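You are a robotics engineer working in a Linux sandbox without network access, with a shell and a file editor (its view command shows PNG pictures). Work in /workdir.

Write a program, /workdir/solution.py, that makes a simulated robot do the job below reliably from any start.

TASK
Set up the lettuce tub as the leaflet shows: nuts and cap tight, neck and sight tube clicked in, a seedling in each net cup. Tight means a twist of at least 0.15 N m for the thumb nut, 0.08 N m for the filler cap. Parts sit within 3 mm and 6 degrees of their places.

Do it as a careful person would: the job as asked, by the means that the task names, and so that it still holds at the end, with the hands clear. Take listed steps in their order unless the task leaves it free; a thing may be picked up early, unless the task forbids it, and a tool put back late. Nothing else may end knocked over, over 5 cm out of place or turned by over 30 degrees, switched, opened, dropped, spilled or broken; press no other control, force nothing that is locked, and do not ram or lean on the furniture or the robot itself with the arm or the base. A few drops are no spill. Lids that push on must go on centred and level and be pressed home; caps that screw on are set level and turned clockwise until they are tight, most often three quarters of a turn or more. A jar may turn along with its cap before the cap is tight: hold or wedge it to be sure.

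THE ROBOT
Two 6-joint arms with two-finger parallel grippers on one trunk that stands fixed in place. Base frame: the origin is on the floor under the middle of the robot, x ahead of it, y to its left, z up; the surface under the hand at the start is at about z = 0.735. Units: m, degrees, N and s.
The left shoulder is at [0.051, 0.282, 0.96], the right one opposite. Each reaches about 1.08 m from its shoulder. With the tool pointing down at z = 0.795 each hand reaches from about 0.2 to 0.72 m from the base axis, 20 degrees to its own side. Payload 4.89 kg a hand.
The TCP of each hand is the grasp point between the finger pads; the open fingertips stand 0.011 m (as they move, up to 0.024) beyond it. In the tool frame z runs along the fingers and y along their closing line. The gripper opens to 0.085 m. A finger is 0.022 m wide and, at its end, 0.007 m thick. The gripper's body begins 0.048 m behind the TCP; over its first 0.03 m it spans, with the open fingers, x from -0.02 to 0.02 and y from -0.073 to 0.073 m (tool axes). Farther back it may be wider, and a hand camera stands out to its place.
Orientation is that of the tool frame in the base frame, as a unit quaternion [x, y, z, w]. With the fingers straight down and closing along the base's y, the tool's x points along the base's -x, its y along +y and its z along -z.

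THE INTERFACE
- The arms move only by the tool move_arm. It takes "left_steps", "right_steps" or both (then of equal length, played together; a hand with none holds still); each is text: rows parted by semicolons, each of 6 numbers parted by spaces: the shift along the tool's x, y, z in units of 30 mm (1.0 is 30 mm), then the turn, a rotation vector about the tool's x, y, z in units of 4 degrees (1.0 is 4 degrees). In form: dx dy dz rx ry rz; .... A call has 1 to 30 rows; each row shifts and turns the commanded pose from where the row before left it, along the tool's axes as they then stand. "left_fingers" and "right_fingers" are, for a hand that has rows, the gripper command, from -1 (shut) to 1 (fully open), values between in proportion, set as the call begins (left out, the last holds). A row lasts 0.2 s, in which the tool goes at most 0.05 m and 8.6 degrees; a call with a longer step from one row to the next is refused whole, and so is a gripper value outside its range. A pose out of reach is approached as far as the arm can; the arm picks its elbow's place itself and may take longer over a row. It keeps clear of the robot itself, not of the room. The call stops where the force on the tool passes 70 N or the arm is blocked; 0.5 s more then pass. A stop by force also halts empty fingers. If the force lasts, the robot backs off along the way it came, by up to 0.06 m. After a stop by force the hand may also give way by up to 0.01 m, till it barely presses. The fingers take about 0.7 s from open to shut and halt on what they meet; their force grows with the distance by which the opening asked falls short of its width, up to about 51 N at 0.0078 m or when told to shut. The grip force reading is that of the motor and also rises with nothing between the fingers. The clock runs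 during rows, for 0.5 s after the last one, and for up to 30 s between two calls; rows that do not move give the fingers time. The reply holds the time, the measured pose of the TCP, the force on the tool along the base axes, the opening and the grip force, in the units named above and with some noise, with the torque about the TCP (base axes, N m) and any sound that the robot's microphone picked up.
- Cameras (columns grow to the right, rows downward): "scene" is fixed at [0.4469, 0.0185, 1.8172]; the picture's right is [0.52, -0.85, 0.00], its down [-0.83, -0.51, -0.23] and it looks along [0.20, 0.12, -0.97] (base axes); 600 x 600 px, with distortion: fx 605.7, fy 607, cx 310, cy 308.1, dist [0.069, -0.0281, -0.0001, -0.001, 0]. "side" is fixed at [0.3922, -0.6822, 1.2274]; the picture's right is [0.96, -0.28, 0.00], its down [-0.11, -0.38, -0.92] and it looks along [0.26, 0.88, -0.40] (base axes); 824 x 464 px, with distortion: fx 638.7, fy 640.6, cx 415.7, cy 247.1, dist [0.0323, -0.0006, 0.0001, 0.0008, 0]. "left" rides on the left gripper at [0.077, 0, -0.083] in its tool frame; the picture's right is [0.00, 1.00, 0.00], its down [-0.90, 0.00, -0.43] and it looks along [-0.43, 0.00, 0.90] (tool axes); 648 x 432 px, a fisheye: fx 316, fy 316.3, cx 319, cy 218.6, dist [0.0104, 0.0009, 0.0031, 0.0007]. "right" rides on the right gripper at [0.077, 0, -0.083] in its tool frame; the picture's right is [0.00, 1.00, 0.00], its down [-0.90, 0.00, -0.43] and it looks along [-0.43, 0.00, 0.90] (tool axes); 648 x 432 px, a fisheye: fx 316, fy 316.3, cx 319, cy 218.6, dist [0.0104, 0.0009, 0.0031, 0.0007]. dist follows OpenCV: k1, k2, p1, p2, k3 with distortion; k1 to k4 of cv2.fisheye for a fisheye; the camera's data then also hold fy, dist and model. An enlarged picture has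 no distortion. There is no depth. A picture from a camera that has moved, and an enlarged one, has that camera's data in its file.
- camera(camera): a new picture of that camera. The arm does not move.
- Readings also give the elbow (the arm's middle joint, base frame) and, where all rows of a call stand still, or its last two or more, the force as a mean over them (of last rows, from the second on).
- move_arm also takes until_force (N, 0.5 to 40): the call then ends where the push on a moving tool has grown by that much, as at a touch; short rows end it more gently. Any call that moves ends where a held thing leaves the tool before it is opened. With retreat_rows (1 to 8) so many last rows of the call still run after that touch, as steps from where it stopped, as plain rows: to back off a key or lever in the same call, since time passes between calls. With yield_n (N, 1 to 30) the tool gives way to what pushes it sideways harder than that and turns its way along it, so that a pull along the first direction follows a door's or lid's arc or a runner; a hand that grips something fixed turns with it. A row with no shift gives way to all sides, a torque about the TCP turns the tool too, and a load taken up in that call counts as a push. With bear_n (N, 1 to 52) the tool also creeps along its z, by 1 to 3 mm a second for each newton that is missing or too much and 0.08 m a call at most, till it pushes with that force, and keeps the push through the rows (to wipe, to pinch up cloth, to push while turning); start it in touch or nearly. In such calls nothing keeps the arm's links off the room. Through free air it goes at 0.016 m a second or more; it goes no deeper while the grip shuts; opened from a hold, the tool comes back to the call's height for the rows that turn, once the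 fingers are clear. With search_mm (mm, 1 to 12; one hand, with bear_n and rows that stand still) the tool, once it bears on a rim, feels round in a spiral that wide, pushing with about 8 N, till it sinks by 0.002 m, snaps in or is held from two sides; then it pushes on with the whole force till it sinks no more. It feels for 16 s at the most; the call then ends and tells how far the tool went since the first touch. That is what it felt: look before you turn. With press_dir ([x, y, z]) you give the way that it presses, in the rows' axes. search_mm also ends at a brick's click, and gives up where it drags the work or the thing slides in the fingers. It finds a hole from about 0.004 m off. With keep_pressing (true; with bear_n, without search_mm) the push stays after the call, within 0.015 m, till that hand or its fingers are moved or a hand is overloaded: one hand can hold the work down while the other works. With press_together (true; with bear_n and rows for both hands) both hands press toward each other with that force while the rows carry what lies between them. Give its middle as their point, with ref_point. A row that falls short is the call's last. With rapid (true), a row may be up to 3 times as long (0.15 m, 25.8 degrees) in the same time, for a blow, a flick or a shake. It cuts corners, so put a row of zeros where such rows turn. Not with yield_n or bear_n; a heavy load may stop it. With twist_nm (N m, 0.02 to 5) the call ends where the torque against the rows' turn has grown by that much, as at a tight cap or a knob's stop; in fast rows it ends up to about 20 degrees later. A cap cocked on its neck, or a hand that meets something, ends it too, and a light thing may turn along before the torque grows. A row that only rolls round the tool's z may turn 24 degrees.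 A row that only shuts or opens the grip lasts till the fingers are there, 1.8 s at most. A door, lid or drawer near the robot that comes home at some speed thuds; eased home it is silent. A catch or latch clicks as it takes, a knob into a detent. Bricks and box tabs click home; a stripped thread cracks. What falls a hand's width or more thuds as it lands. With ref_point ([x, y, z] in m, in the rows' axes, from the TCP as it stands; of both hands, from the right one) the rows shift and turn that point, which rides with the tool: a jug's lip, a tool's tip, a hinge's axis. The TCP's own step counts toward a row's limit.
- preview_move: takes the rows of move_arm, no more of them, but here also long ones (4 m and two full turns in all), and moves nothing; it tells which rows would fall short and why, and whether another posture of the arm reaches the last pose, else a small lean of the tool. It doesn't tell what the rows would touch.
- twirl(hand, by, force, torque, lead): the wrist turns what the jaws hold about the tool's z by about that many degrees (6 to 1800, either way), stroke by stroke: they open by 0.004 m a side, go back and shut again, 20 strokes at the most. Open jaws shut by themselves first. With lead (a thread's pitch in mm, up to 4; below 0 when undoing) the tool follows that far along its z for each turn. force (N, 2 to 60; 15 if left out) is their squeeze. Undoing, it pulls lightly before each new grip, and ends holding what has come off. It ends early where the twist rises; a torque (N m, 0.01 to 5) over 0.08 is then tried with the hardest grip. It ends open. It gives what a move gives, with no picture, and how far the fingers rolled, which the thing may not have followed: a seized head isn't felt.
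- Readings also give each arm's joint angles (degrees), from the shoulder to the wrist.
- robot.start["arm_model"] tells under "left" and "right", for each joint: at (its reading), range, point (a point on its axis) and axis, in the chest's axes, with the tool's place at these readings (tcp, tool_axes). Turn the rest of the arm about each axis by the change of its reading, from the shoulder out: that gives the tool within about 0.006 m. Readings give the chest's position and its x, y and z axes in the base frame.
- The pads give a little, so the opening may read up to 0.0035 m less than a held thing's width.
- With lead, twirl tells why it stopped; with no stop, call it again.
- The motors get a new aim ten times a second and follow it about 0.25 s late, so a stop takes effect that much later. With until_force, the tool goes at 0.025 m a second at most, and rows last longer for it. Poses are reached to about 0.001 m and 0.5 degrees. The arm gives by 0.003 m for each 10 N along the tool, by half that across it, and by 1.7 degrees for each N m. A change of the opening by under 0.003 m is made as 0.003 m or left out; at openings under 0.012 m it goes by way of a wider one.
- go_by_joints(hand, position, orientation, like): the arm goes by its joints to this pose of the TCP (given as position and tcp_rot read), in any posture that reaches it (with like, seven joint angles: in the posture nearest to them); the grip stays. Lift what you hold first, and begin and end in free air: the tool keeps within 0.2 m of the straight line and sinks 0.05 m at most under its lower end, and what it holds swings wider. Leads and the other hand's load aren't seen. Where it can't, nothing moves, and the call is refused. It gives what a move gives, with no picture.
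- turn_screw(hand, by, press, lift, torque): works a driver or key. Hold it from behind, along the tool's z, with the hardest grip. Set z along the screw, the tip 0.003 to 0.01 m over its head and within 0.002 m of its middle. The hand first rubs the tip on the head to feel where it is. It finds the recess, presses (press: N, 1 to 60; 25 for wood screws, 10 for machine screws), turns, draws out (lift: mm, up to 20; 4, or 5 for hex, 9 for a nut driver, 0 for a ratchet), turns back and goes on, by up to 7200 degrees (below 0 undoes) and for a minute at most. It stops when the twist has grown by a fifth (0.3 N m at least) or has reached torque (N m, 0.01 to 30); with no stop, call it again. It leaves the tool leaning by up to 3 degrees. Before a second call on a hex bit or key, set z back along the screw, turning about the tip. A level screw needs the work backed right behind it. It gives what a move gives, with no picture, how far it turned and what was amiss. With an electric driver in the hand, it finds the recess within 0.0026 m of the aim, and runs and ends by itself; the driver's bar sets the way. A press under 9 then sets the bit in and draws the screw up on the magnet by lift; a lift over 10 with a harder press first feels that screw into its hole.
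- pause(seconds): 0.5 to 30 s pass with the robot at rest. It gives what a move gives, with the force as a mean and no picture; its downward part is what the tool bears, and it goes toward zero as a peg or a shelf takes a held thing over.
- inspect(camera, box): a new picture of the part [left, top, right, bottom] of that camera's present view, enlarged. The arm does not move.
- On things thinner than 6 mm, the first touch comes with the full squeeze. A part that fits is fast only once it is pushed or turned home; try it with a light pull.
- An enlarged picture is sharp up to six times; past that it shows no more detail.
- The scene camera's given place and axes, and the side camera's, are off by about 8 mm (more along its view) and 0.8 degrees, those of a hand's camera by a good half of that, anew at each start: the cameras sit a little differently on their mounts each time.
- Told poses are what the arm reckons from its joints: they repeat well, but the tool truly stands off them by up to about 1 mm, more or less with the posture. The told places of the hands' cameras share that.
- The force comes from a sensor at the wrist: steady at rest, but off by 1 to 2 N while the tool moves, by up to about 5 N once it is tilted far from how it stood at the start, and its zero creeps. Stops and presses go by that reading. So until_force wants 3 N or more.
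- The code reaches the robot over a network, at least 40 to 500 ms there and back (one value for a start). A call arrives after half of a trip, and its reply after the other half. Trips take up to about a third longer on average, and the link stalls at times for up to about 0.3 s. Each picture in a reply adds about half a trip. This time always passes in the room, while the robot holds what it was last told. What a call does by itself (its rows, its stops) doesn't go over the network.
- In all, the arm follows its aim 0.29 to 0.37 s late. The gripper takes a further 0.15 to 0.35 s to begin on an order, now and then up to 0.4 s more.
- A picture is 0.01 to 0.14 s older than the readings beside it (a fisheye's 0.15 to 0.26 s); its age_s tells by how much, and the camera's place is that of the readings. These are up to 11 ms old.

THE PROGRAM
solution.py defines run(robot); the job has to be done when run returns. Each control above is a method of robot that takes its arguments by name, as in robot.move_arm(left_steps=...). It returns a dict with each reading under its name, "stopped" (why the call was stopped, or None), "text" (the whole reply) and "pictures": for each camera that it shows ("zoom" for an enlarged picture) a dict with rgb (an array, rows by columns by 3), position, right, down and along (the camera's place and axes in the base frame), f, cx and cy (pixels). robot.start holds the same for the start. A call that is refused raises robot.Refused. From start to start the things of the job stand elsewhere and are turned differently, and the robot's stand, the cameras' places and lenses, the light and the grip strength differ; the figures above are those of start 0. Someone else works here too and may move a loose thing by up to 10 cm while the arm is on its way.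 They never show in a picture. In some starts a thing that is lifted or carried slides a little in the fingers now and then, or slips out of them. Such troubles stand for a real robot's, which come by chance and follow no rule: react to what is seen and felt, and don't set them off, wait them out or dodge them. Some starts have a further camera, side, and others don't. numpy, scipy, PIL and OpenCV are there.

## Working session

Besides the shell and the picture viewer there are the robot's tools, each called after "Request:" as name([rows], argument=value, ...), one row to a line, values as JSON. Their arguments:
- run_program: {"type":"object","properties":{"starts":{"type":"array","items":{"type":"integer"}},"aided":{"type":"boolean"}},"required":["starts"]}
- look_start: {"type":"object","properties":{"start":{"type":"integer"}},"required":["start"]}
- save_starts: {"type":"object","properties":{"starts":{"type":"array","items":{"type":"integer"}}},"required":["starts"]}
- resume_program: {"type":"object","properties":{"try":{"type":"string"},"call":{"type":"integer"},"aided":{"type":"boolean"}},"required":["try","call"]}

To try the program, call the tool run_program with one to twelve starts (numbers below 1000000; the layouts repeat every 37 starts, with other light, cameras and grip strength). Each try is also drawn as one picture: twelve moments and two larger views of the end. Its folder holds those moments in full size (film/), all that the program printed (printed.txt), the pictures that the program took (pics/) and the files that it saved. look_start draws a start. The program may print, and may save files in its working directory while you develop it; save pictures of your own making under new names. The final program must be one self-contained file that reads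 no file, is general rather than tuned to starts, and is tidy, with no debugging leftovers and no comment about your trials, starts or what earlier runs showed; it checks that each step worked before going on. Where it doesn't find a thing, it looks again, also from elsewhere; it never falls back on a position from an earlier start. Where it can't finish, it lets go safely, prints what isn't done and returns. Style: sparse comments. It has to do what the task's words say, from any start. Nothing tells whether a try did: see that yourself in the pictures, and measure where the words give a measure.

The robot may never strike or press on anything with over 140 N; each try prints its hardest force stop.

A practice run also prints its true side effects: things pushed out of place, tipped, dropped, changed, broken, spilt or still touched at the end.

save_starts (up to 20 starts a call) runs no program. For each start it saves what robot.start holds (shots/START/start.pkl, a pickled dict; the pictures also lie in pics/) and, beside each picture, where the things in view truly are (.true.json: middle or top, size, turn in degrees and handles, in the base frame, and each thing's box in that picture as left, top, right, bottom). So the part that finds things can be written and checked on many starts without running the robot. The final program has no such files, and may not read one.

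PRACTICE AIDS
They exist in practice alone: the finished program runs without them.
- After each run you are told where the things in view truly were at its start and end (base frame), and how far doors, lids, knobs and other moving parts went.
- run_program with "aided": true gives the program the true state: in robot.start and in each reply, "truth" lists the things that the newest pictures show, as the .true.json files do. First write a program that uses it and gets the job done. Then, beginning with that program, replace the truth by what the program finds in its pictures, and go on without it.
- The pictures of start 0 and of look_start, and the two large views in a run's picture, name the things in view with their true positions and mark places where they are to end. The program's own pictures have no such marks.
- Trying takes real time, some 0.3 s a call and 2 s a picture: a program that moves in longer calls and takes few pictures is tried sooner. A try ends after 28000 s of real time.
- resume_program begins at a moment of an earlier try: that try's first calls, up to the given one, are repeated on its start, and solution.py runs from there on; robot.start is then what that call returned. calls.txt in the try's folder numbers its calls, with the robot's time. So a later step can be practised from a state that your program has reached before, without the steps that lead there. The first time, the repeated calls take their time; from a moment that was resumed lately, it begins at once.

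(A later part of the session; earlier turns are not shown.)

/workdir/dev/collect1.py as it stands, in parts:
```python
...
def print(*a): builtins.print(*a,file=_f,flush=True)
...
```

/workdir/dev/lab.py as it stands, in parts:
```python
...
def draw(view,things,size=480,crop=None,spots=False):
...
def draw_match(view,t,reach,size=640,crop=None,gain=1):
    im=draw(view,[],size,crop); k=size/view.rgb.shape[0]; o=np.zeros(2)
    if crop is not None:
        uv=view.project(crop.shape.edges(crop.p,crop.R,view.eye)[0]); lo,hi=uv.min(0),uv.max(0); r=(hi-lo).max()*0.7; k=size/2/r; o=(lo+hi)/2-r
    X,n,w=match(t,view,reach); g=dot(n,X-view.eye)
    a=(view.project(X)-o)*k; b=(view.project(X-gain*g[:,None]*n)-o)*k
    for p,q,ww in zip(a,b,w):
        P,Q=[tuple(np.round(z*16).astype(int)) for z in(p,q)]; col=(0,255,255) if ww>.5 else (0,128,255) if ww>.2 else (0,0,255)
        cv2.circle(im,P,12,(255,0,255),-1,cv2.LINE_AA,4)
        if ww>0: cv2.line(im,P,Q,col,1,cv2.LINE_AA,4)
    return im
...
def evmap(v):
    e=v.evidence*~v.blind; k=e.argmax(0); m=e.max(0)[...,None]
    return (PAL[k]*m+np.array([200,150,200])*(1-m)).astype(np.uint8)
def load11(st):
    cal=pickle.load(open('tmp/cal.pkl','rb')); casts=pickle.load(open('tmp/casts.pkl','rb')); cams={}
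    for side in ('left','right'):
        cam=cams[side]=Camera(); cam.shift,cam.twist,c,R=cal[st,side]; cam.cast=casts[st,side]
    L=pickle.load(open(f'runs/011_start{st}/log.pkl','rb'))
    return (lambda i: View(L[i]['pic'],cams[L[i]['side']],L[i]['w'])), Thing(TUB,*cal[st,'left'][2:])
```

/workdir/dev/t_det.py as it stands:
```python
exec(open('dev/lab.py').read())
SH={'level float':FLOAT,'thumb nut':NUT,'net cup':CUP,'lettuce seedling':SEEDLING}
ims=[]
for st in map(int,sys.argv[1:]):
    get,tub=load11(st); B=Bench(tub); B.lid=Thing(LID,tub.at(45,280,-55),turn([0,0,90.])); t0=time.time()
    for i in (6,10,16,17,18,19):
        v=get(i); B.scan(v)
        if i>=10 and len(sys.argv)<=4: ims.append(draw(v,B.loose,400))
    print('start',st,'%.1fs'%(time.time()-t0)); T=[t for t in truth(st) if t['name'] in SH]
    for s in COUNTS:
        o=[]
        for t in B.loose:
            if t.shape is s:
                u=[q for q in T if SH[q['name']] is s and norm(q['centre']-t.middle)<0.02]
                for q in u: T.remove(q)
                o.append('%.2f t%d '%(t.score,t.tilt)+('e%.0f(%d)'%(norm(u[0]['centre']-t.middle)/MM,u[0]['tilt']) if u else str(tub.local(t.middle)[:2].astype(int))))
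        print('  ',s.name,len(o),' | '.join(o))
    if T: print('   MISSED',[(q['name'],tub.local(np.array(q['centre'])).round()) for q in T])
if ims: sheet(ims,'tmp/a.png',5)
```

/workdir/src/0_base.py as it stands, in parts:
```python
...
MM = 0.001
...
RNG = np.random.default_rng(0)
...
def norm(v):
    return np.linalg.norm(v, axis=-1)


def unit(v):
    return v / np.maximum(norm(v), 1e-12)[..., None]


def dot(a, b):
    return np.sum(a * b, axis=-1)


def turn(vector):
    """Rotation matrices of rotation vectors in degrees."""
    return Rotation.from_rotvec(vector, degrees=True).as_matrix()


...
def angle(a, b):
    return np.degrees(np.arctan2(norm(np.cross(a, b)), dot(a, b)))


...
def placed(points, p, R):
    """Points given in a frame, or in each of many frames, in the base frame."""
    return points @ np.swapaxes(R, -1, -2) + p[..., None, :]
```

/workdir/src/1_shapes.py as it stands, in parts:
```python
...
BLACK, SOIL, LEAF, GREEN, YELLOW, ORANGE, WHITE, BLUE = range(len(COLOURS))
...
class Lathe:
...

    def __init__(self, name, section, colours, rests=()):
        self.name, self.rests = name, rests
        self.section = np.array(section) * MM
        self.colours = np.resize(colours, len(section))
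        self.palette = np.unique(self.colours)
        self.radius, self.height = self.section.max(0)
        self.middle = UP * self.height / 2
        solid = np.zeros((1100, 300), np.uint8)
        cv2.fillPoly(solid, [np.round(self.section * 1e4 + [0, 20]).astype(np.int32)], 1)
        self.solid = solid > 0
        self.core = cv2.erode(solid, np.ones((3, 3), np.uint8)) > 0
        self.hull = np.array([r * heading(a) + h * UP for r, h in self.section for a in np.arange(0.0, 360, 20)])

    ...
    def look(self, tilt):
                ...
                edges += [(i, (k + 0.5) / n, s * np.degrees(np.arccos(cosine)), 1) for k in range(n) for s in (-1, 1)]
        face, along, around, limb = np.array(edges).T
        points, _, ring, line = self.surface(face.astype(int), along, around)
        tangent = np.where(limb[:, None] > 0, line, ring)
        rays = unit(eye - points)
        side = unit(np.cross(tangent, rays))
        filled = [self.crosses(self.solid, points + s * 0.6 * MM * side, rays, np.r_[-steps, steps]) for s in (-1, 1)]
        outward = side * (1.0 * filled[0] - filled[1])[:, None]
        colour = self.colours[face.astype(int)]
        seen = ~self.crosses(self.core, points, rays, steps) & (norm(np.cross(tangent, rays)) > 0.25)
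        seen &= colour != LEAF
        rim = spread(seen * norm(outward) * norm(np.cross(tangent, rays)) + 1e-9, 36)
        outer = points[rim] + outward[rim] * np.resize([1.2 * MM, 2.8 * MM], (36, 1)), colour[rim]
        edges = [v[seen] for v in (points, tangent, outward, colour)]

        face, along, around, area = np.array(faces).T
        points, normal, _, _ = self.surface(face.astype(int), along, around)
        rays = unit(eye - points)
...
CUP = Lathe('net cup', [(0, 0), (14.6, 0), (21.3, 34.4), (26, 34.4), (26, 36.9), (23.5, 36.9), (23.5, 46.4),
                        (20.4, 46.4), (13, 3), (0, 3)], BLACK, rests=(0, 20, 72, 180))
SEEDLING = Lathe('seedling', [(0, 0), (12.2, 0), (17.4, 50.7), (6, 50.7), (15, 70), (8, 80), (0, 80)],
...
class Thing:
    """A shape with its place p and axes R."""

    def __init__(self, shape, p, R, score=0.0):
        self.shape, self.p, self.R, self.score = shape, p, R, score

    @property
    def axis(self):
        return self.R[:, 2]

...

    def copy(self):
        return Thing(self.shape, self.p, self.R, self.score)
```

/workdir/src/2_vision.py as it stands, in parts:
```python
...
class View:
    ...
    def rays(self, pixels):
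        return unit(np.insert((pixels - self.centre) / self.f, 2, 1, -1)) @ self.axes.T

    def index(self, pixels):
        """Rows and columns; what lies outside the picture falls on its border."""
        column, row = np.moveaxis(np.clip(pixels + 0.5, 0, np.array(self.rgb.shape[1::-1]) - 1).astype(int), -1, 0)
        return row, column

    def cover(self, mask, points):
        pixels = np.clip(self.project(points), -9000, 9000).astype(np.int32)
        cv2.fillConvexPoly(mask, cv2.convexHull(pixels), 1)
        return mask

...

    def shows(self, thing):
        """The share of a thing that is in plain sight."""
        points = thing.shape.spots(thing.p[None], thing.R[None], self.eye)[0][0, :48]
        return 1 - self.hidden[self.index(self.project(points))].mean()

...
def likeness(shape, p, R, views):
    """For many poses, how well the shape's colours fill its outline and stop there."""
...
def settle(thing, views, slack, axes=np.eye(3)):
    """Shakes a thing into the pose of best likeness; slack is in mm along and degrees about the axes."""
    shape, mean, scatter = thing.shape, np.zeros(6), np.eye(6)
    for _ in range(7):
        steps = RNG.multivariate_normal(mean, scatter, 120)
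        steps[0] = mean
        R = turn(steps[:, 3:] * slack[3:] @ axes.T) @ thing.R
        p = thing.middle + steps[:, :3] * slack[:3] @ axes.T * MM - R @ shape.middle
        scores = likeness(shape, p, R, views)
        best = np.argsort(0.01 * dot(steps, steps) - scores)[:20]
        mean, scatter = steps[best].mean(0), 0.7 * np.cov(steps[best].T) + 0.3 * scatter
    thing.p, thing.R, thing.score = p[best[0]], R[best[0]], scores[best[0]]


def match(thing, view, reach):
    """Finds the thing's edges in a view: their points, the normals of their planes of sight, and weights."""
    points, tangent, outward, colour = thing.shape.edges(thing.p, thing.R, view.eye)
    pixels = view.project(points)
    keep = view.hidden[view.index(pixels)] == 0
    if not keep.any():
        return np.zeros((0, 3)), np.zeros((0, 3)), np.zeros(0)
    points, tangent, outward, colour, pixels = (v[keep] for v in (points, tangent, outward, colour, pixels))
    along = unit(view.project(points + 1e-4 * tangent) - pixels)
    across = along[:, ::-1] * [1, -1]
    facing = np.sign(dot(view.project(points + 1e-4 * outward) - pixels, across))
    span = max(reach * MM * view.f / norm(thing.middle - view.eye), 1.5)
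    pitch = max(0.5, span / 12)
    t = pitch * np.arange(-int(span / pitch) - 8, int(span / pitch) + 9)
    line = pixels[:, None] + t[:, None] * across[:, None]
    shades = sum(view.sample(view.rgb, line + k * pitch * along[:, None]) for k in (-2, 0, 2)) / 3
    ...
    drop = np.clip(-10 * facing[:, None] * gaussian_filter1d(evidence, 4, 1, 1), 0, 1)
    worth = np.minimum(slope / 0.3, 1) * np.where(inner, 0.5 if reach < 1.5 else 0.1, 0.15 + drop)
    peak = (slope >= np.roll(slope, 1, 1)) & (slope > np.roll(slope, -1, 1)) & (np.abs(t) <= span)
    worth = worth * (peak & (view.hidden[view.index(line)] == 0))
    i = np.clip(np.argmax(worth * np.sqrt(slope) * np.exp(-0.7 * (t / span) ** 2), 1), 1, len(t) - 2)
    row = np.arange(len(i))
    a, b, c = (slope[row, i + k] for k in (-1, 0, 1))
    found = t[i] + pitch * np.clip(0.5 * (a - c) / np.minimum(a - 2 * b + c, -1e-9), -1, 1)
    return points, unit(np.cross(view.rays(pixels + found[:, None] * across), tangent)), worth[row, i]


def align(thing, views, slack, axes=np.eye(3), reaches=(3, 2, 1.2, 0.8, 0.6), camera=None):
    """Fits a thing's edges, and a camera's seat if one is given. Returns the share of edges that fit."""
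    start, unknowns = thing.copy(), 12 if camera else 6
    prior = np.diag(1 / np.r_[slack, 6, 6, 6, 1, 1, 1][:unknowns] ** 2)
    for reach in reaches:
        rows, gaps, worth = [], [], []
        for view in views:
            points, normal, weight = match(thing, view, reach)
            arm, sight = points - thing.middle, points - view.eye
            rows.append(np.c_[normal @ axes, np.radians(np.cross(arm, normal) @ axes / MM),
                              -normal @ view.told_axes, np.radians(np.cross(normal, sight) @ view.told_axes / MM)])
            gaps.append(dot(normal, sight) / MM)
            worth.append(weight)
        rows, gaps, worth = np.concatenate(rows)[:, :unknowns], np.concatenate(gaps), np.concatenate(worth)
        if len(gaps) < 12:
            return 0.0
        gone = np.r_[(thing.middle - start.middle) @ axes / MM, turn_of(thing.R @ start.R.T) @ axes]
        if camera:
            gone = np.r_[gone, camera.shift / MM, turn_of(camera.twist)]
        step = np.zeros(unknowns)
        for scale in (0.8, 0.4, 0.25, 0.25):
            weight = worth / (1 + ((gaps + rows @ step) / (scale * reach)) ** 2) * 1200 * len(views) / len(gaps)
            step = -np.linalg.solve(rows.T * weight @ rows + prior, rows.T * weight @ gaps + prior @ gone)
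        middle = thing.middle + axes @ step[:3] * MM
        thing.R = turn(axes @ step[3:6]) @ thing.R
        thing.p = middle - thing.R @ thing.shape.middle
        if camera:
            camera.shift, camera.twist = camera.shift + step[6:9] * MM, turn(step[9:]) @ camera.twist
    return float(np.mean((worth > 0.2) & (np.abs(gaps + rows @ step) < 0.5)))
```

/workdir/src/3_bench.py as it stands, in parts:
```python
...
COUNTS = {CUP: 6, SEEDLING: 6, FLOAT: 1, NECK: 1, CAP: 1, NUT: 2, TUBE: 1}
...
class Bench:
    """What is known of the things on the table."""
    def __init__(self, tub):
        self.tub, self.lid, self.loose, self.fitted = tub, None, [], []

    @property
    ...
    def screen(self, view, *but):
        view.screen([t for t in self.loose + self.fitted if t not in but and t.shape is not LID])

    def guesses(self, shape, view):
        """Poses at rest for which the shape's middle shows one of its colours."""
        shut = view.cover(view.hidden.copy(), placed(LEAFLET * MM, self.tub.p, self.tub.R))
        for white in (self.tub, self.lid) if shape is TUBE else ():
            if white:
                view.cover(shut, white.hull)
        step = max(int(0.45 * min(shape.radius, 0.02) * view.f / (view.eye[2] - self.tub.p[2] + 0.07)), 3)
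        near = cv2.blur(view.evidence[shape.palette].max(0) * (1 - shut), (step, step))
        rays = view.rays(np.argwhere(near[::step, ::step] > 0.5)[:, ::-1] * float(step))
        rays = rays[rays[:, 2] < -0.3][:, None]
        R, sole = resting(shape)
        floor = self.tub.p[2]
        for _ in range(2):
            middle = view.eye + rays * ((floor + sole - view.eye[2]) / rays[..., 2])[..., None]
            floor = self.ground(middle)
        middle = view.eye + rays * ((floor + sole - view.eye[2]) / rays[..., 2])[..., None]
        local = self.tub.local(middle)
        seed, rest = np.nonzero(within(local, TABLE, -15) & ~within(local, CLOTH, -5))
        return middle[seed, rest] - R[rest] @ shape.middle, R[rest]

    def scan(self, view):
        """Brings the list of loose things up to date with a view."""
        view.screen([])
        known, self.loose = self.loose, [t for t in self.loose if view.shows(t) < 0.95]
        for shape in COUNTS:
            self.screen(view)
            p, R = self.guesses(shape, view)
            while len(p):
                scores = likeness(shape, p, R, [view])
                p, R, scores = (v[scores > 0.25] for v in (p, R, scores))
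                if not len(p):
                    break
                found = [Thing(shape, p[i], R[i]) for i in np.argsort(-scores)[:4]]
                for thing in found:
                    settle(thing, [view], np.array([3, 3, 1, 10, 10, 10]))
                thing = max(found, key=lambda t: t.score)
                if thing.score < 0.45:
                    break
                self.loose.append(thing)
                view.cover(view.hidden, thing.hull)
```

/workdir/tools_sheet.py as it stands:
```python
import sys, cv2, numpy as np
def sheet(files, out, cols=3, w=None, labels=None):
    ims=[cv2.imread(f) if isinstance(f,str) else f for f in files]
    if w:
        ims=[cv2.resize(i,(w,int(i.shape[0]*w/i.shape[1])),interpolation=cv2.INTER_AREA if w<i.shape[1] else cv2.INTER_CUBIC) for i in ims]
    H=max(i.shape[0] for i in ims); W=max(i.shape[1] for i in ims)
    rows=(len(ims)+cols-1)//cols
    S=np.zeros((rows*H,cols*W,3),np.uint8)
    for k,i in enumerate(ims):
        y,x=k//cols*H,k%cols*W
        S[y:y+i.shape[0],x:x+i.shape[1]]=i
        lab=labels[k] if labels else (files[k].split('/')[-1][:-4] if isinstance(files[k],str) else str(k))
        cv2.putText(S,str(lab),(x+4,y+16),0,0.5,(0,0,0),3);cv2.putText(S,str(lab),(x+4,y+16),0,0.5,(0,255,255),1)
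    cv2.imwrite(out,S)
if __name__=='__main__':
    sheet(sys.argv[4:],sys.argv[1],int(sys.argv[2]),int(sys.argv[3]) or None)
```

```bash
cd /workdir && python3 - <<'EOF'
s=open('src/2_vision.py').read()
s=s.replace("""Returns the share of edges that fit.\"\"\"""","""Returns a rating of the fit, near 1 if good.\"\"\"""")
s=s.replace("""    return float(np.mean((worth > 0.2) & (np.abs(gaps + rows @ step) < 0.5)))""","""    fits = np.minimum(worth / 0.3, 1) / (1 + ((gaps + rows @ step) / 0.35) ** 2)
    return (np.sum(fits) - 0.3 * len(fits)) / (0.5 * max(outline, 12))""")
s=s.replace("""        rows, gaps, worth = [], [], []
        for view in views:
            points, normal, weight = match(thing, view, reach)
""","""        rows, gaps, worth, outline = [], [], [], 0
        for view in views:
            points, normal, weight, outer = match(thing, view, reach)
            outline += outer
""")
s=s.replace("np.zeros((0, 3)), np.zeros(0)\n","np.zeros((0, 3)), np.zeros(0), 0\n")
s=s.replace("""    return points, unit(np.cross(view.rays(pixels + found[:, None] * across), tangent)), worth[row, i]""","""    normal = unit(np.cross(view.rays(pixels + found[:, None] * across), tangent))
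    return points, normal, worth[row, i], np.count_nonzero(facing)""")
s=s.replace("""their points, the normals of their planes of sight, and weights.""","""points, normals of their planes of sight, weights, outline's length.""")
s=s.replace("for _ in range(7):\n        steps = RNG.multivariate_normal(mean, scatter, 120)","for _ in range(5):\n        steps = RNG.multivariate_normal(mean, scatter, 100)").replace("0.01 * dot(steps, steps) - scores)[:20]","0.01 * dot(steps, steps) - scores)[:15]")
open('src/2_vision.py','w').write(s)
s=open('dev/lab.py').read()
s=s.replace("X,n,w=match(t,view,reach)","X,n,w,_=match(t,view,reach)")
open('dev/lab.py','w').write(s)
s=open('src/3_bench.py').read()
a=s.index('    def scan(')
s=s[:a]+'''    def best_pose(self, shape, p, R, scores, view):
        """Tries each way of resting near the best guess, and lets the edges choose."""
        middle, axis = p + R @ shape.middle, R[..., 2]
        near = norm(middle - middle[np.argmax(scores)]) < 0.012 + shape.height / 4
        left, found = np.where(near & (scores > scores.max() - 0.3), scores + (axis[:, 2] > 0.99), -1), []
        while left.max() > 0 and len(found) < 5:
            i = np.argmax(left)
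            left[angle(axis, axis[i]) < 65 if found else axis[:, 2] > 0.99] = -1
            thing = Thing(shape, p[i], R[i])
            upright = thing.tilt < 1
            slack = np.array([3, 3, 0.2, 0.2, 0.2, 0.2] if upright else [3, 3, 1.5, 10, 10, 10])
            settle(thing, [view], slack)
            edges = align(thing, [view], slack / 3, reaches=(2, 1.2, 0.9))
            found.append((thing.score + 0.3 * edges + 0.08 * upright, thing))
        return max(found, key=lambda v: v[0])[1]

    def scan(self, view):
        """Brings the list of loose things up to date with a view."""
        view.screen([self.tub] * (not self.closed))
        self.loose = [t for t in self.loose if view.shows(t) < 0.95]
        self.screen(view)
        guesses = {shape: self.guesses(shape, view) for shape in COUNTS}
        for enough, shape in product((0.72, 0.55), COUNTS):
            p, R = guesses[shape]
            while len(p):
                scores = likeness(shape, p, R, [view])
                p, R, scores = (v[scores > 0.3] for v in (p, R, scores))
                if not len(p) or scores.max() < enough - 0.15:
                    break
                thing = self.best_pose(shape, p, R, scores, view)
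                if thing.score < enough:
                    break
                self.loose.append(thing)
                view.cover(view.hidden, thing.hull)
            guesses[shape] = p, R
'''
s=s.replace("self.tub, self.lid, self.loose, self.fitted = tub, None, [], []","self.tub, self.lid, self.loose, self.fitted = tub, None, [], []\n        self.leaflet = Thing(LEAFLET, tub.at(305, 15, 54), tub.R @ turn([0, -61.5, 0]))")
s=s.replace("shut = view.cover(view.hidden.copy(), placed(LEAFLET * MM, self.tub.p, self.tub.R))","""stand = [self.tub.at(430, y, -80) for y in (-240, 270)]
        shut = view.cover(view.hidden.copy(), np.r_[self.leaflet.p + 1.06 * (self.leaflet.hull - self.leaflet.p), stand])""")
open('src/3_bench.py','w').write(s)
s=open('dev/t_det.py').read()
s=s.replace("    for i in (6,","""    V=[get(i) for i in (0,10,16,17)]; settle(B.leaflet,V,np.array([8,25,0.1,0.1,0.1,2])); align(B.leaflet,V,np.array([5,20,.1,.01,.01,1]),reaches=(10,6,4,2))
    for i in (6,""").replace("print('  ',s.name,len(o),' | '.join(o))","print('  ',s.name.split()[-1]+'*'*(len(o)!=COUNTS[s]),' | '.join(o),end='\\n' if s in (CUP,SEEDLING,TUBE) else '')")
open('dev/t_det.py','w').write(s)
EOF
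python3 dev/t_det.py 0 1 2 3 4 5 6 7 8 9 10 11
```

```text
start 0 7.3s
   cup* 0.95 t16 e4(0) | 0.96 t21 e5(0) | 0.75 t0 e1(0) | 0.72 t0 e4(0)
   seedling 0.88 t0 e3(0) | 0.86 t0 e9(0) | 0.84 t0 e5(0) | 0.86 t0 e3(0) | 0.78 t0 e3(0) | 0.81 t0 e3(0)
   float 0.99 t0 e1(0)   neck 0.91 t115 [ 202 -301]   cap 1.00 t20 [-230 -316]   nut* 0.93 t27 e3(0) | 0.86 t30 [-109 -334] | 0.91 t0 e2(14) | 0.75 t43 [  -6 -212]   tube* 
   MISSED [('net cup', array([  -0., -214.,  -48.])), ('net cup', array([-105., -338.,  -48.]))]
start 1 2.8s
   cup 0.90 t0 e1(0) | 0.89 t0 e1(0) | 0.61 t0 e1(0) | 0.80 t0 e1(0) | 0.86 t21 e5(0) | 0.68 t0 e2(0)
   seedling 0.65 t0 e3(0) | 0.61 t0 e8(0) | 0.87 t0 e3(0) | 0.82 t0 e8(0) | 0.75 t0 e4(0) | 0.88 t0 e4(0)
   float 0.98 t0 e1(0)   neck*    cap 0.90 t0 [-168 -273]   nut* 0.78 t48 [ 164 -231] | 0.94 t0 e1(0) | 0.98 t22 e3(0)   tube 0.88 t92 [ 191 -499]
start 2 2.9s
   cup* 0.80 t0 e1(0) | 0.80 t0 e1(0) | 0.79 t0 e1(0) | 0.85 t72 e1(73) | 0.77 t0 e1(0)
   seedling 0.71 t86 [161 176] | 0.88 t0 e3(0) | 0.85 t0 e2(0) | 0.92 t0 e3(0) | 0.67 t0 e4(0) | 0.78 t0 e2(0)
   float 0.97 t0 e1(0)   neck 0.81 t12 [ 165 -373]   cap 0.96 t10 [ -87 -271]   nut* 0.92 t0 e1(0) | 0.86 t0 e1(0) | 0.76 t44 [ -25 -210] | 0.69 t62 [  16 -215] | 0.66 t91 [  -2 -195]   tube 0.93 t94 [ 240 -394]
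   MISSED [('net cup', array([ -20., -214.,  -48.])), ('lettuce seedling', array([171., 175., -29.]))]
start 3 3.6s
   cup* 0.91 t15 e4(0) | 0.76 t0 e1(0) | 0.55 t20 e5(0) | 0.91 t0 e1(0) | 0.58 t17 e4(0)
   seedling 0.81 t0 e2(0) | 0.78 t0 e2(0) | 0.87 t0 e2(0) | 0.81 t0 e4(0) | 0.89 t0 e2(0) | 0.80 t0 e7(0)
   float 0.93 t0 e1(0)   neck 0.92 t50 [ 245 -380]   cap 0.89 t0 [-109 -378]   nut* 0.83 t0 e1(0) | 0.84 t35 e6(0) | 0.78 t34 [ -25 -261] | 0.74 t48 [  74 -207] | 0.69 t49 [ 114 -197] | 0.61 t86 [  95 -222]   tube 0.94 t94 [ 198 -245]
   MISSED [('net cup', array([  73., -203.,  -48.]))]
start 4 3.7s
   cup* 0.93 t24 e4(0) | 0.91 t23 e4(0) | 0.81 t0 e2(0) | 0.79 t0 e2(0)
   seedling 0.89 t0 e3(0) | 0.89 t0 e3(0) | 0.85 t0 e2(0) | 0.90 t0 e2(0) | 0.80 t0 e3(0) | 0.79 t78 [181 207]
   float 0.94 t0 e1(0)   neck 0.89 t0 [ 205 -388]   cap 1.00 t3 [ -84 -397]   nut* 0.91 t0 e3(15) | 0.86 t26 [ -77 -276] | 0.95 t0 e2(0) | 0.74 t50 [ 127 -225] | 0.75 t48 [  77 -216] | 0.72 t63 [ -45 -295] | 0.70 t50 [ 126 -207] | 0.64 t80 [ 101 -198] | 0.62 t64 [  95 -233] | 0.58 t87 [ -72 -299] | 0.62 t107 [ -42 -274]   tube 0.91 t93 [ 196 -276]
   MISSED [('net cup', array([ -73., -277.,  -48.])), ('lettuce seedling', array([169., 174., -29.])), ('net cup', array([  84., -215.,  -48.]))]
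start 5 3.2s
   cup* 0.87 t0 e1(0) | 0.75 t0 e1(0) | 0.75 t0 e1(0)
   seedling 0.71 t0 e3(0) | 0.83 t0 e4(0) | 0.80 t0 e7(0) | 0.82 t0 e3(0) | 0.79 t0 e3(0) | 0.84 t0 e4(0)
   float 0.98 t0 e2(0)   neck*    cap 0.98 t27 [-131 -214]   nut* 0.74 t53 [   9 -370] | 0.72 t0 [ -30 -382] | 0.64 t77 [ -27 -361] | 0.56 t106 [  -6 -355] | 0.62 t104 [  -3 -392] | 0.88 t0 e1(0) | 0.84 t0 e1(0) | 0.80 t45 [-191 -340] | 0.74 t52 [  35 -296] | 0.77 t41 [  -4 -274] | 0.65 t91 [  10 -300] | 0.63 t61 [-169 -371] | 0.56 t73 [  15 -262] | 0.60 t87 [-168 -346]   tube 0.66 t93 [ 114 -289]
   MISSED [('net cup', array([-192., -346.,  -57.])), ('net cup', array([  -1., -276.,  -48.])), ('net cup', array([ -30., -380.,  -48.]))]
start 6 2.6s
   cup 0.80 t0 e1(0) | 0.86 t0 e2(0) | 0.83 t0 e2(0) | 0.64 t0 e1(0) | 0.74 t26 e3(0) | 0.55 t0 e1(0)
   seedling 0.82 t0 e4(0) | 0.81 t0 e5(0) | 0.69 t0 e11(0) | 0.80 t0 e8(0) | 0.67 t0 e12(0) | 0.79 t0 e3(0)
   float 1.00 t90 e2(90)   neck 0.86 t45 [ 165 -374]   cap 0.97 t23 [-213 -221]   nut 0.87 t0 e1(0) | 0.91 t0 e0(0)   tube 0.89 t81 [ 223 -271]
start 7 3.4s
   cup* 0.84 t0 e2(0) | 0.75 t19 e4(0) | 0.82 t0 e1(0) | 0.80 t22 e3(0)
   seedling* 0.85 t0 e3(0) | 0.85 t80 [182 133] | 0.81 t0 e4(0) | 0.84 t0 e4(0) | 0.90 t0 e4(0) | 0.79 t78 [182 209] | 0.57 t106 [192 238]
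   float 0.95 t0 e1(0)   neck 0.89 t0 [ 204 -335]   cap 0.99 t13 [ -99 -291]   nut* 0.89 t0 e1(0) | 0.83 t0 e2(0) | 0.79 t16 [  84 -297] | 0.73 t53 [  85 -221] | 0.67 t44 [ 131 -214] | 0.67 t52 [ 127 -298] | 0.71 t50 [  91 -203]   tube 0.97 t94 [ 188 -416]
   MISSED [('lettuce seedling', array([169., 174., -29.])), ('lettuce seedling', array([170., 104., -29.])), ('net cup', array([  85., -215.,  -47.])), ('net cup', array([  86., -300.,  -47.]))]
start 8 3.2s
   cup 0.79 t0 e1(0) | 0.87 t0 e1(0) | 0.62 t15 e4(0) | 0.59 t0 e1(0) | 0.66 t0 e2(0) | 0.56 t0 e1(0)
   seedling 0.75 t0 e3(0) | 0.77 t0 e7(0) | 0.84 t0 e3(0) | 0.76 t0 e3(0) | 0.76 t0 e2(0) | 0.73 t0 e3(0)
   float 0.95 t0 e1(0)   neck 0.84 t131 [ 205 -381]   cap 0.99 t10 [-267 -307]   nut* 0.78 t0 e1(0) | 0.75 t46 [ -81 -391] | 0.87 t0 e1(0) | 0.78 t42 [ -70 -308]   tube 0.91 t89 [ 241 -320]
start 9 3.1s
   cup* 0.85 t20 e4(0) | 0.83 t0 e1(0) | 0.69 t0 e0(0) | 0.68 t0 e1(0) | 0.59 t0 e0(0)
   seedling 0.91 t0 e3(0) | 0.89 t0 e4(0) | 0.87 t0 e6(0) | 0.86 t0 e8(0) | 0.80 t0 e11(0) | 0.85 t0 e3(0)
   float 0.92 t0 e1(0)   neck 0.93 t22 [ 222 -364]   cap 0.96 t0 [ -57 -394]   nut* 0.91 t0 e1(0) | 0.80 t0 e2(0) | 0.80 t40 [-258 -383] | 0.80 t37 [   3 -254] | 0.74 t48 [  47 -266] | 0.57 t104 [  39 -245] | 0.62 t83 [  16 -277]   tube 0.93 t91 [ 160 -252]
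   MISSED [('net cup', array([   9., -256.,  -48.]))]
start 10 2.9s
   cup* 0.84 t0 e1(0) | 0.95 t23 e6(0) | 0.84 t0 e1(0)
   seedling 0.89 t0 e2(0) | 0.88 t0 e3(0) | 0.76 t0 e3(0) | 0.72 t0 e3(0) | 0.66 t93 [194 137] | 0.71 t0 e8(0)
   float 1.00 t0 e1(0)   neck 0.86 t0 [ 200 -248]   cap 0.98 t18 [-246  -72]   nut* 0.83 t0 e1(0) | 0.89 t25 e1(47) | 0.81 t29 [-176 -370] | 0.82 t40 [  -6 -246] | 0.78 t49 [  81 -297] | 0.72 t40 [ 131 -300] | 0.66 t52 [  34 -265] | 0.72 t57 [-157 -403] | 0.71 t62 [  34 -242] | 0.59 t94 [-153 -374] | 0.67 t52 [ 124 -320] | 0.57 t59 [-179 -400]   tube 0.89 t82 [ 222 -403]
   MISSED [('net cup', array([-175., -373.,  -57.])), ('net cup', array([  -1., -248.,  -48.])), ('lettuce seedling', array([171., 104., -30.])), ('net cup', array([  85., -300.,  -48.]))]
start 11 2.4s
   cup* 0.77 t0 e1(0) | 0.83 t0 e1(0) | 0.85 t0 e1(0) | 0.86 t0 e2(0) | 0.72 t0 e2(0)
   seedling 0.97 t0 e3(0) | 0.88 t0 e2(0) | 0.84 t0 e3(0) | 0.80 t0 e2(0) | 0.81 t0 e4(0) | 0.73 t0 e4(0)
   float 0.85 t0 e1(0)   neck 0.90 t122 [ 194 -369]   cap 0.86 t0 [-172 -259]   nut* 0.93 t86 e7(0) | 0.82 t0 e2(0) | 0.77 t41 [  -5 -213] | 0.63 t91 [  18 -195] | 0.62 t55 [  39 -218] | 0.61 t91 [  11 -234]   tube 0.98 t90 [ 161 -237]
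   MISSED [('net cup', array([   0., -213.,  -48.]))]
```

```bash
cd /workdir && python3 - <<'EOF'
s=open('src/1_shapes.py').read()
s=s.replace("def __init__(self, name, section, colours, rests=()):\n        self.name, self.rests = name, rests","def __init__(self, name, section, colours, rests=(), slotted=()):\n        self.name, self.rests, self.slotted = name, rests, slotted")
s=s.replace("""        colour = self.colours[face.astype(int)]
        inner =""","""        shown[np.isin(face, self.slotted)] /= 8
        colour = self.colours[face.astype(int)]
        inner =""")
s=s.replace("(20.4, 46.4), (13, 3), (0, 3)], BLACK, rests=(0, 20, 72, 180))","(20.4, 46.4), (19.2, 33), (13, 3), (0, 3)], BLACK, rests=(0, 20, 72, 180), slotted=(1, 8))")
s=s.replace("""    def __init__(self, shape, p, R, score=0.0):
        self.shape, self.p, self.R, self.score = shape, p, R, score
""","""    def __init__(self, shape, p, R):
        self.shape, self.p, self.R = shape, p, R
        self.score, self.grain = 0.0, np.inf
""").replace("Thing(self.shape, self.p, self.R, self.score)","Thing(self.shape, self.p, self.R)")
s=s.replace('"""A shape with its place p and axes R."""','"""A shape with its place p and axes R, how well it matched a picture, and how coarse that was."""')
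open('src/1_shapes.py','w').write(s)
s=open('src/2_vision.py').read()
s=s.replace("""    def shows(self, thing):""","""    def grain(self, thing):
        return norm(thing.middle - self.eye) / self.f / max(self.shows(thing), 0.01) ** 4

    def rates(self, thing):
        return likeness(thing.shape, thing.p[None], thing.R[None], [self])[0]

    def shows(self, thing):""")
open('src/2_vision.py','w').write(s)
s=open('src/3_bench.py').read()
s=s.replace("0.08 * upright","0.15 * upright")
s=s.replace("""        self.loose = [t for t in self.loose if view.shows(t) < 0.95]
        self.screen(view)
""","""        known = [t for t in self.loose if view.rates(t) > 0.45 * view.shows(t) ** 2 - 0.2 * (1 - view.shows(t))]
        self.loose = [t for t in known if view.grain(t) > t.grain]
        self.screen(view)
""").replace("""                self.loose.append(thing)
""","""                thing.grain = view.grain(thing)
                self.loose.append(thing)
""").replace("""            guesses[shape] = p, R
""","""            guesses[shape] = p, R
        self.loose += [t for t in known if not any(t.overlaps(other) for other in self.loose)]
""")
open('src/3_bench.py','w').write(s)
s=open('src/1_shapes.py').read()
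s=s.replace("""    def copy(self):""","""    def overlaps(self, other):
        return norm(self.middle - other.middle) < 0.7 * (self.shape.radius + other.shape.radius)

    def copy(self):""")
open('src/1_shapes.py','w').write(s)
EOF
python3 dev/t_det.py 0 1 2 3 4 5 6 7 8 9 10 11
```

```text
start 0 5.8s
   cup 0.95 t0 e1(0) | 0.95 t0 e1(0) | 0.92 t0 e1(0) | 0.93 t0 e1(0) | 0.97 t0 e1(0) | 0.90 t0 e1(0)
   seedling 0.81 t0 e3(0) | 0.86 t0 e9(0) | 0.85 t0 e4(0) | 0.86 t0 e3(0) | 0.77 t0 e3(0) | 0.81 t0 e2(0)
   float* 0.88 t93 [ -60 -180] | 0.76 t0 e2(0)   neck 0.89 t114 [ 202 -301]   cap 0.96 t0 [-231 -315]   nut 0.96 t25 e3(14) | 0.80 t0 e3(0)   tube* 
start 1 1.8s
   cup 0.98 t0 e1(0) | 0.88 t0 e1(0) | 0.98 t0 e1(0) | 0.98 t0 e1(0) | 0.80 t0 e1(0) | 0.91 t0 e1(0)
   seedling 0.92 t0 e3(0) | 0.82 t0 e3(0) | 0.66 t0 e3(0) | 0.83 t0 e3(0) | 0.87 t0 e3(0) | 0.87 t0 e4(0)
   float 0.93 t0 e1(0)   neck*    cap 0.94 t0 [-168 -272]   nut 0.94 t0 e1(0) | 0.90 t0 e1(0)   tube 0.88 t90 [ 191 -499]
start 2 2.5s
   cup 0.95 t0 e1(0) | 0.97 t0 e1(0) | 0.90 t0 e1(0) | 0.91 t72 e2(73) | 0.93 t0 e1(0) | 0.94 t0 e1(0)
   seedling 0.85 t0 e4(0) | 0.88 t0 e4(0) | 0.70 t0 e3(0) | 0.89 t0 e3(0) | 0.85 t0 e3(0) | 0.77 t0 e2(0)
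   float 0.92 t0 e1(0)   neck 0.79 t2 [ 165 -373]   cap 1.00 t0 [ -83 -271]   nut 0.84 t0 e1(0) | 0.93 t0 e1(0)   tube 0.93 t94 [ 240 -395]
start 3 2.3s
   cup 0.88 t0 e1(0) | 0.93 t0 e1(0) | 0.93 t0 e0(0) | 0.88 t0 e1(0) | 0.76 t0 e0(0) | 0.90 t0 e1(0)
   seedling 0.90 t0 e2(0) | 0.89 t0 e4(0) | 0.74 t0 e3(0) | 0.78 t0 e2(0) | 0.87 t0 e2(0) | 0.89 t0 e2(0)
   float 0.93 t0 e1(0)   neck 0.93 t50 [ 245 -380]   cap 0.92 t0 [-108 -377]   nut 0.87 t0 e3(0) | 0.82 t0 e4(0)   tube 0.94 t93 [ 198 -243]
start 4 3.5s
   cup 0.97 t0 e2(0) | 0.93 t0 e2(0) | 0.95 t0 e2(0) | 0.94 t0 e2(0) | 0.94 t0 e3(0) | 0.83 t0 e3(0)
   seedling 0.86 t0 e2(0) | 0.59 t0 e4(0) | 0.89 t0 e3(0) | 0.86 t0 e2(0) | 0.89 t0 e2(0) | 0.81 t0 e3(0)
   float 0.94 t0 e1(0)   neck 0.89 t0 [ 205 -388]   cap 0.98 t0 [ -80 -395]   nut 0.89 t0 e3(15) | 0.87 t0 e1(0)   tube 0.91 t87 [ 196 -277]
start 5 2.3s
   cup 0.96 t0 e2(0) | 0.99 t0 e1(0) | 0.92 t0 e2(0) | 0.94 t0 e2(0) | 0.91 t0 e1(0) | 0.94 t0 e1(0)
   seedling 0.88 t0 e2(0) | 0.83 t0 e3(0) | 0.77 t0 e3(0) | 0.71 t0 e3(0) | 0.80 t0 e3(0) | 0.83 t0 e4(0)
   float 0.98 t0 e2(0)   neck*    cap 0.99 t25 [-130 -214]   nut 0.86 t0 e3(0) | 0.89 t0 e1(0)   tube 0.67 t93 [ 114 -289]
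start 6 2.7s
   cup 0.95 t0 e1(0) | 0.89 t0 e1(0) | 0.92 t0 e1(0) | 0.93 t0 e2(0) | 0.95 t0 e2(0) | 0.82 t0 e2(0)
   seedling 0.82 t0 e4(0) | 0.64 t0 e7(0) | 0.81 t0 e4(0) | 0.81 t0 e5(0) | 0.75 t0 e11(0) | 0.79 t0 e3(0)
   float 1.00 t89 e3(90)   neck 0.83 t123 [ 165 -373]   cap 1.00 t24 [-214 -221]   nut 0.90 t0 e1(0) | 0.87 t0 e1(0)   tube 0.91 t81 [ 223 -270]
start 7 1.7s
   cup 0.95 t0 e1(0) | 0.96 t0 e1(0) | 0.94 t0 e2(0) | 0.96 t0 e3(0) | 0.84 t0 e3(0) | 0.84 t0 e2(0)
   seedling 0.80 t0 e3(0) | 0.85 t0 e3(0) | 0.85 t77 [184 134] | 0.81 t0 e4(0) | 0.84 t0 e4(0) | 0.72 t0 e8(0)
   float 0.95 t0 e1(0)   neck 0.91 t0 [ 204 -335]   cap 1.00 t0 [ -96 -291]   nut 0.89 t0 e5(0) | 0.88 t0 e2(0)   tube 0.97 t94 [ 188 -416]
   MISSED [('lettuce seedling', array([170., 104., -29.]))]
start 8 3.2s
   cup 0.95 t0 e1(0) | 0.89 t0 e1(0) | 0.94 t0 e1(0) | 0.90 t0 e1(0) | 0.80 t0 e1(0) | 0.83 t0 e1(0)
   seedling 0.86 t0 e2(0) | 0.72 t0 e3(0) | 0.79 t0 e3(0) | 0.84 t0 e2(0) | 0.74 t0 e3(0) | 0.72 t0 e7(0)
   float 0.95 t0 e1(0)   neck 0.84 t128 [ 205 -381]   cap 0.96 t0 [-267 -307]   nut 0.92 t0 e2(0) | 0.82 t0 e4(0)   tube 0.90 t88 [ 240 -320]
start 9 2.1s
   cup 0.96 t0 e1(0) | 0.92 t0 e1(0) | 0.95 t0 e1(0) | 0.84 t0 e0(0) | 0.94 t0 e0(0) | 0.85 t20 e5(0)
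   seedling 0.83 t0 e3(0) | 0.90 t0 e3(0) | 0.86 t0 e5(0) | 0.87 t0 e7(0) | 0.85 t65 [185 207] | 0.85 t0 e3(0)
   float* 0.91 t0 e1(0) | 0.86 t88 [ -57 -179]   neck 0.93 t21 [ 222 -363]   cap 0.99 t0 [ -58 -393]   nut* 0.90 t0 e1(0) | 0.91 t0 e1(0) | 0.74 t95 [-190 -235]   tube 0.93 t90 [ 161 -251]
   MISSED [('lettuce seedling', array([170., 174., -29.]))]
start 10 2.2s
   cup 0.96 t0 e1(0) | 0.92 t0 e1(0) | 0.93 t0 e1(0) | 0.94 t0 e1(0) | 0.95 t0 e1(0) | 0.90 t0 e1(0)
   seedling 0.63 t0 e3(0) | 0.75 t0 e2(0) | 0.89 t0 e2(0) | 0.89 t0 e3(0) | 0.78 t0 e3(0) | 0.68 t87 [193 135]
   float 1.00 t0 e1(0)   neck 0.86 t0 [ 199 -248]   cap 0.87 t0 [-245  -71]   nut 0.90 t0 e1(0) | 0.88 t0 e5(47)   tube 0.90 t82 [ 222 -403]
   MISSED [('lettuce seedling', array([171., 104., -30.]))]
start 11 1.6s
   cup 0.92 t0 e1(0) | 0.92 t0 e1(0) | 0.90 t0 e1(0) | 0.92 t0 e1(0) | 0.95 t0 e1(0) | 0.92 t0 e2(0)
   seedling 0.86 t0 e3(0) | 0.69 t0 e2(0) | 0.61 t0 e2(0) | 0.97 t0 e3(0) | 0.89 t0 e2(0) | 0.79 t0 e3(0)
   float 0.84 t0 e1(0)   neck 0.89 t122 [ 194 -370]   cap 0.91 t0 [-172 -258]   nut 0.98 t165 e2(0) | 0.90 t0 e1(0)   tube 0.97 t95 [ 160 -237]
```

```bash
cd /workdir && cat > dev/t5.py <<'EOF'
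exec(open('dev/lab.py').read())
ims=[]
for st in range(12):
    get,tub=load11(st); B=Bench(tub); v=get(17); B.scan(v)
    n=[t for t in B.loose if t.shape is NECK]
    if n:
        ims.append(draw(v,[],200,crop=n[0])); ims.append(draw(v,n,200,crop=n[0])); print(st,n[0].tilt,n[0].score)
    else: ims+=[draw(v,B.loose,200),cv2.resize(evmap(v),(200,200))]
sheet(ims,'tmp/a.png',8,labels=[k//2 for k in range(24)])
EOF
python3 dev/t5.py
```

```text
0 113.47634595342635 0.9035817
2 3.053261942101447 0.776077
3 50.28063109071954 0.9336948
4 0.009265043606241231 0.8843185
6 42.44144965132723 0.8839447
7 0.1453705498772844 0.8857161
8 129.2044861245867 0.8322411
9 19.676759754849524 0.9186899
10 0.14949115280285663 0.8892729
11 123.04865442541713 0.8927667
```

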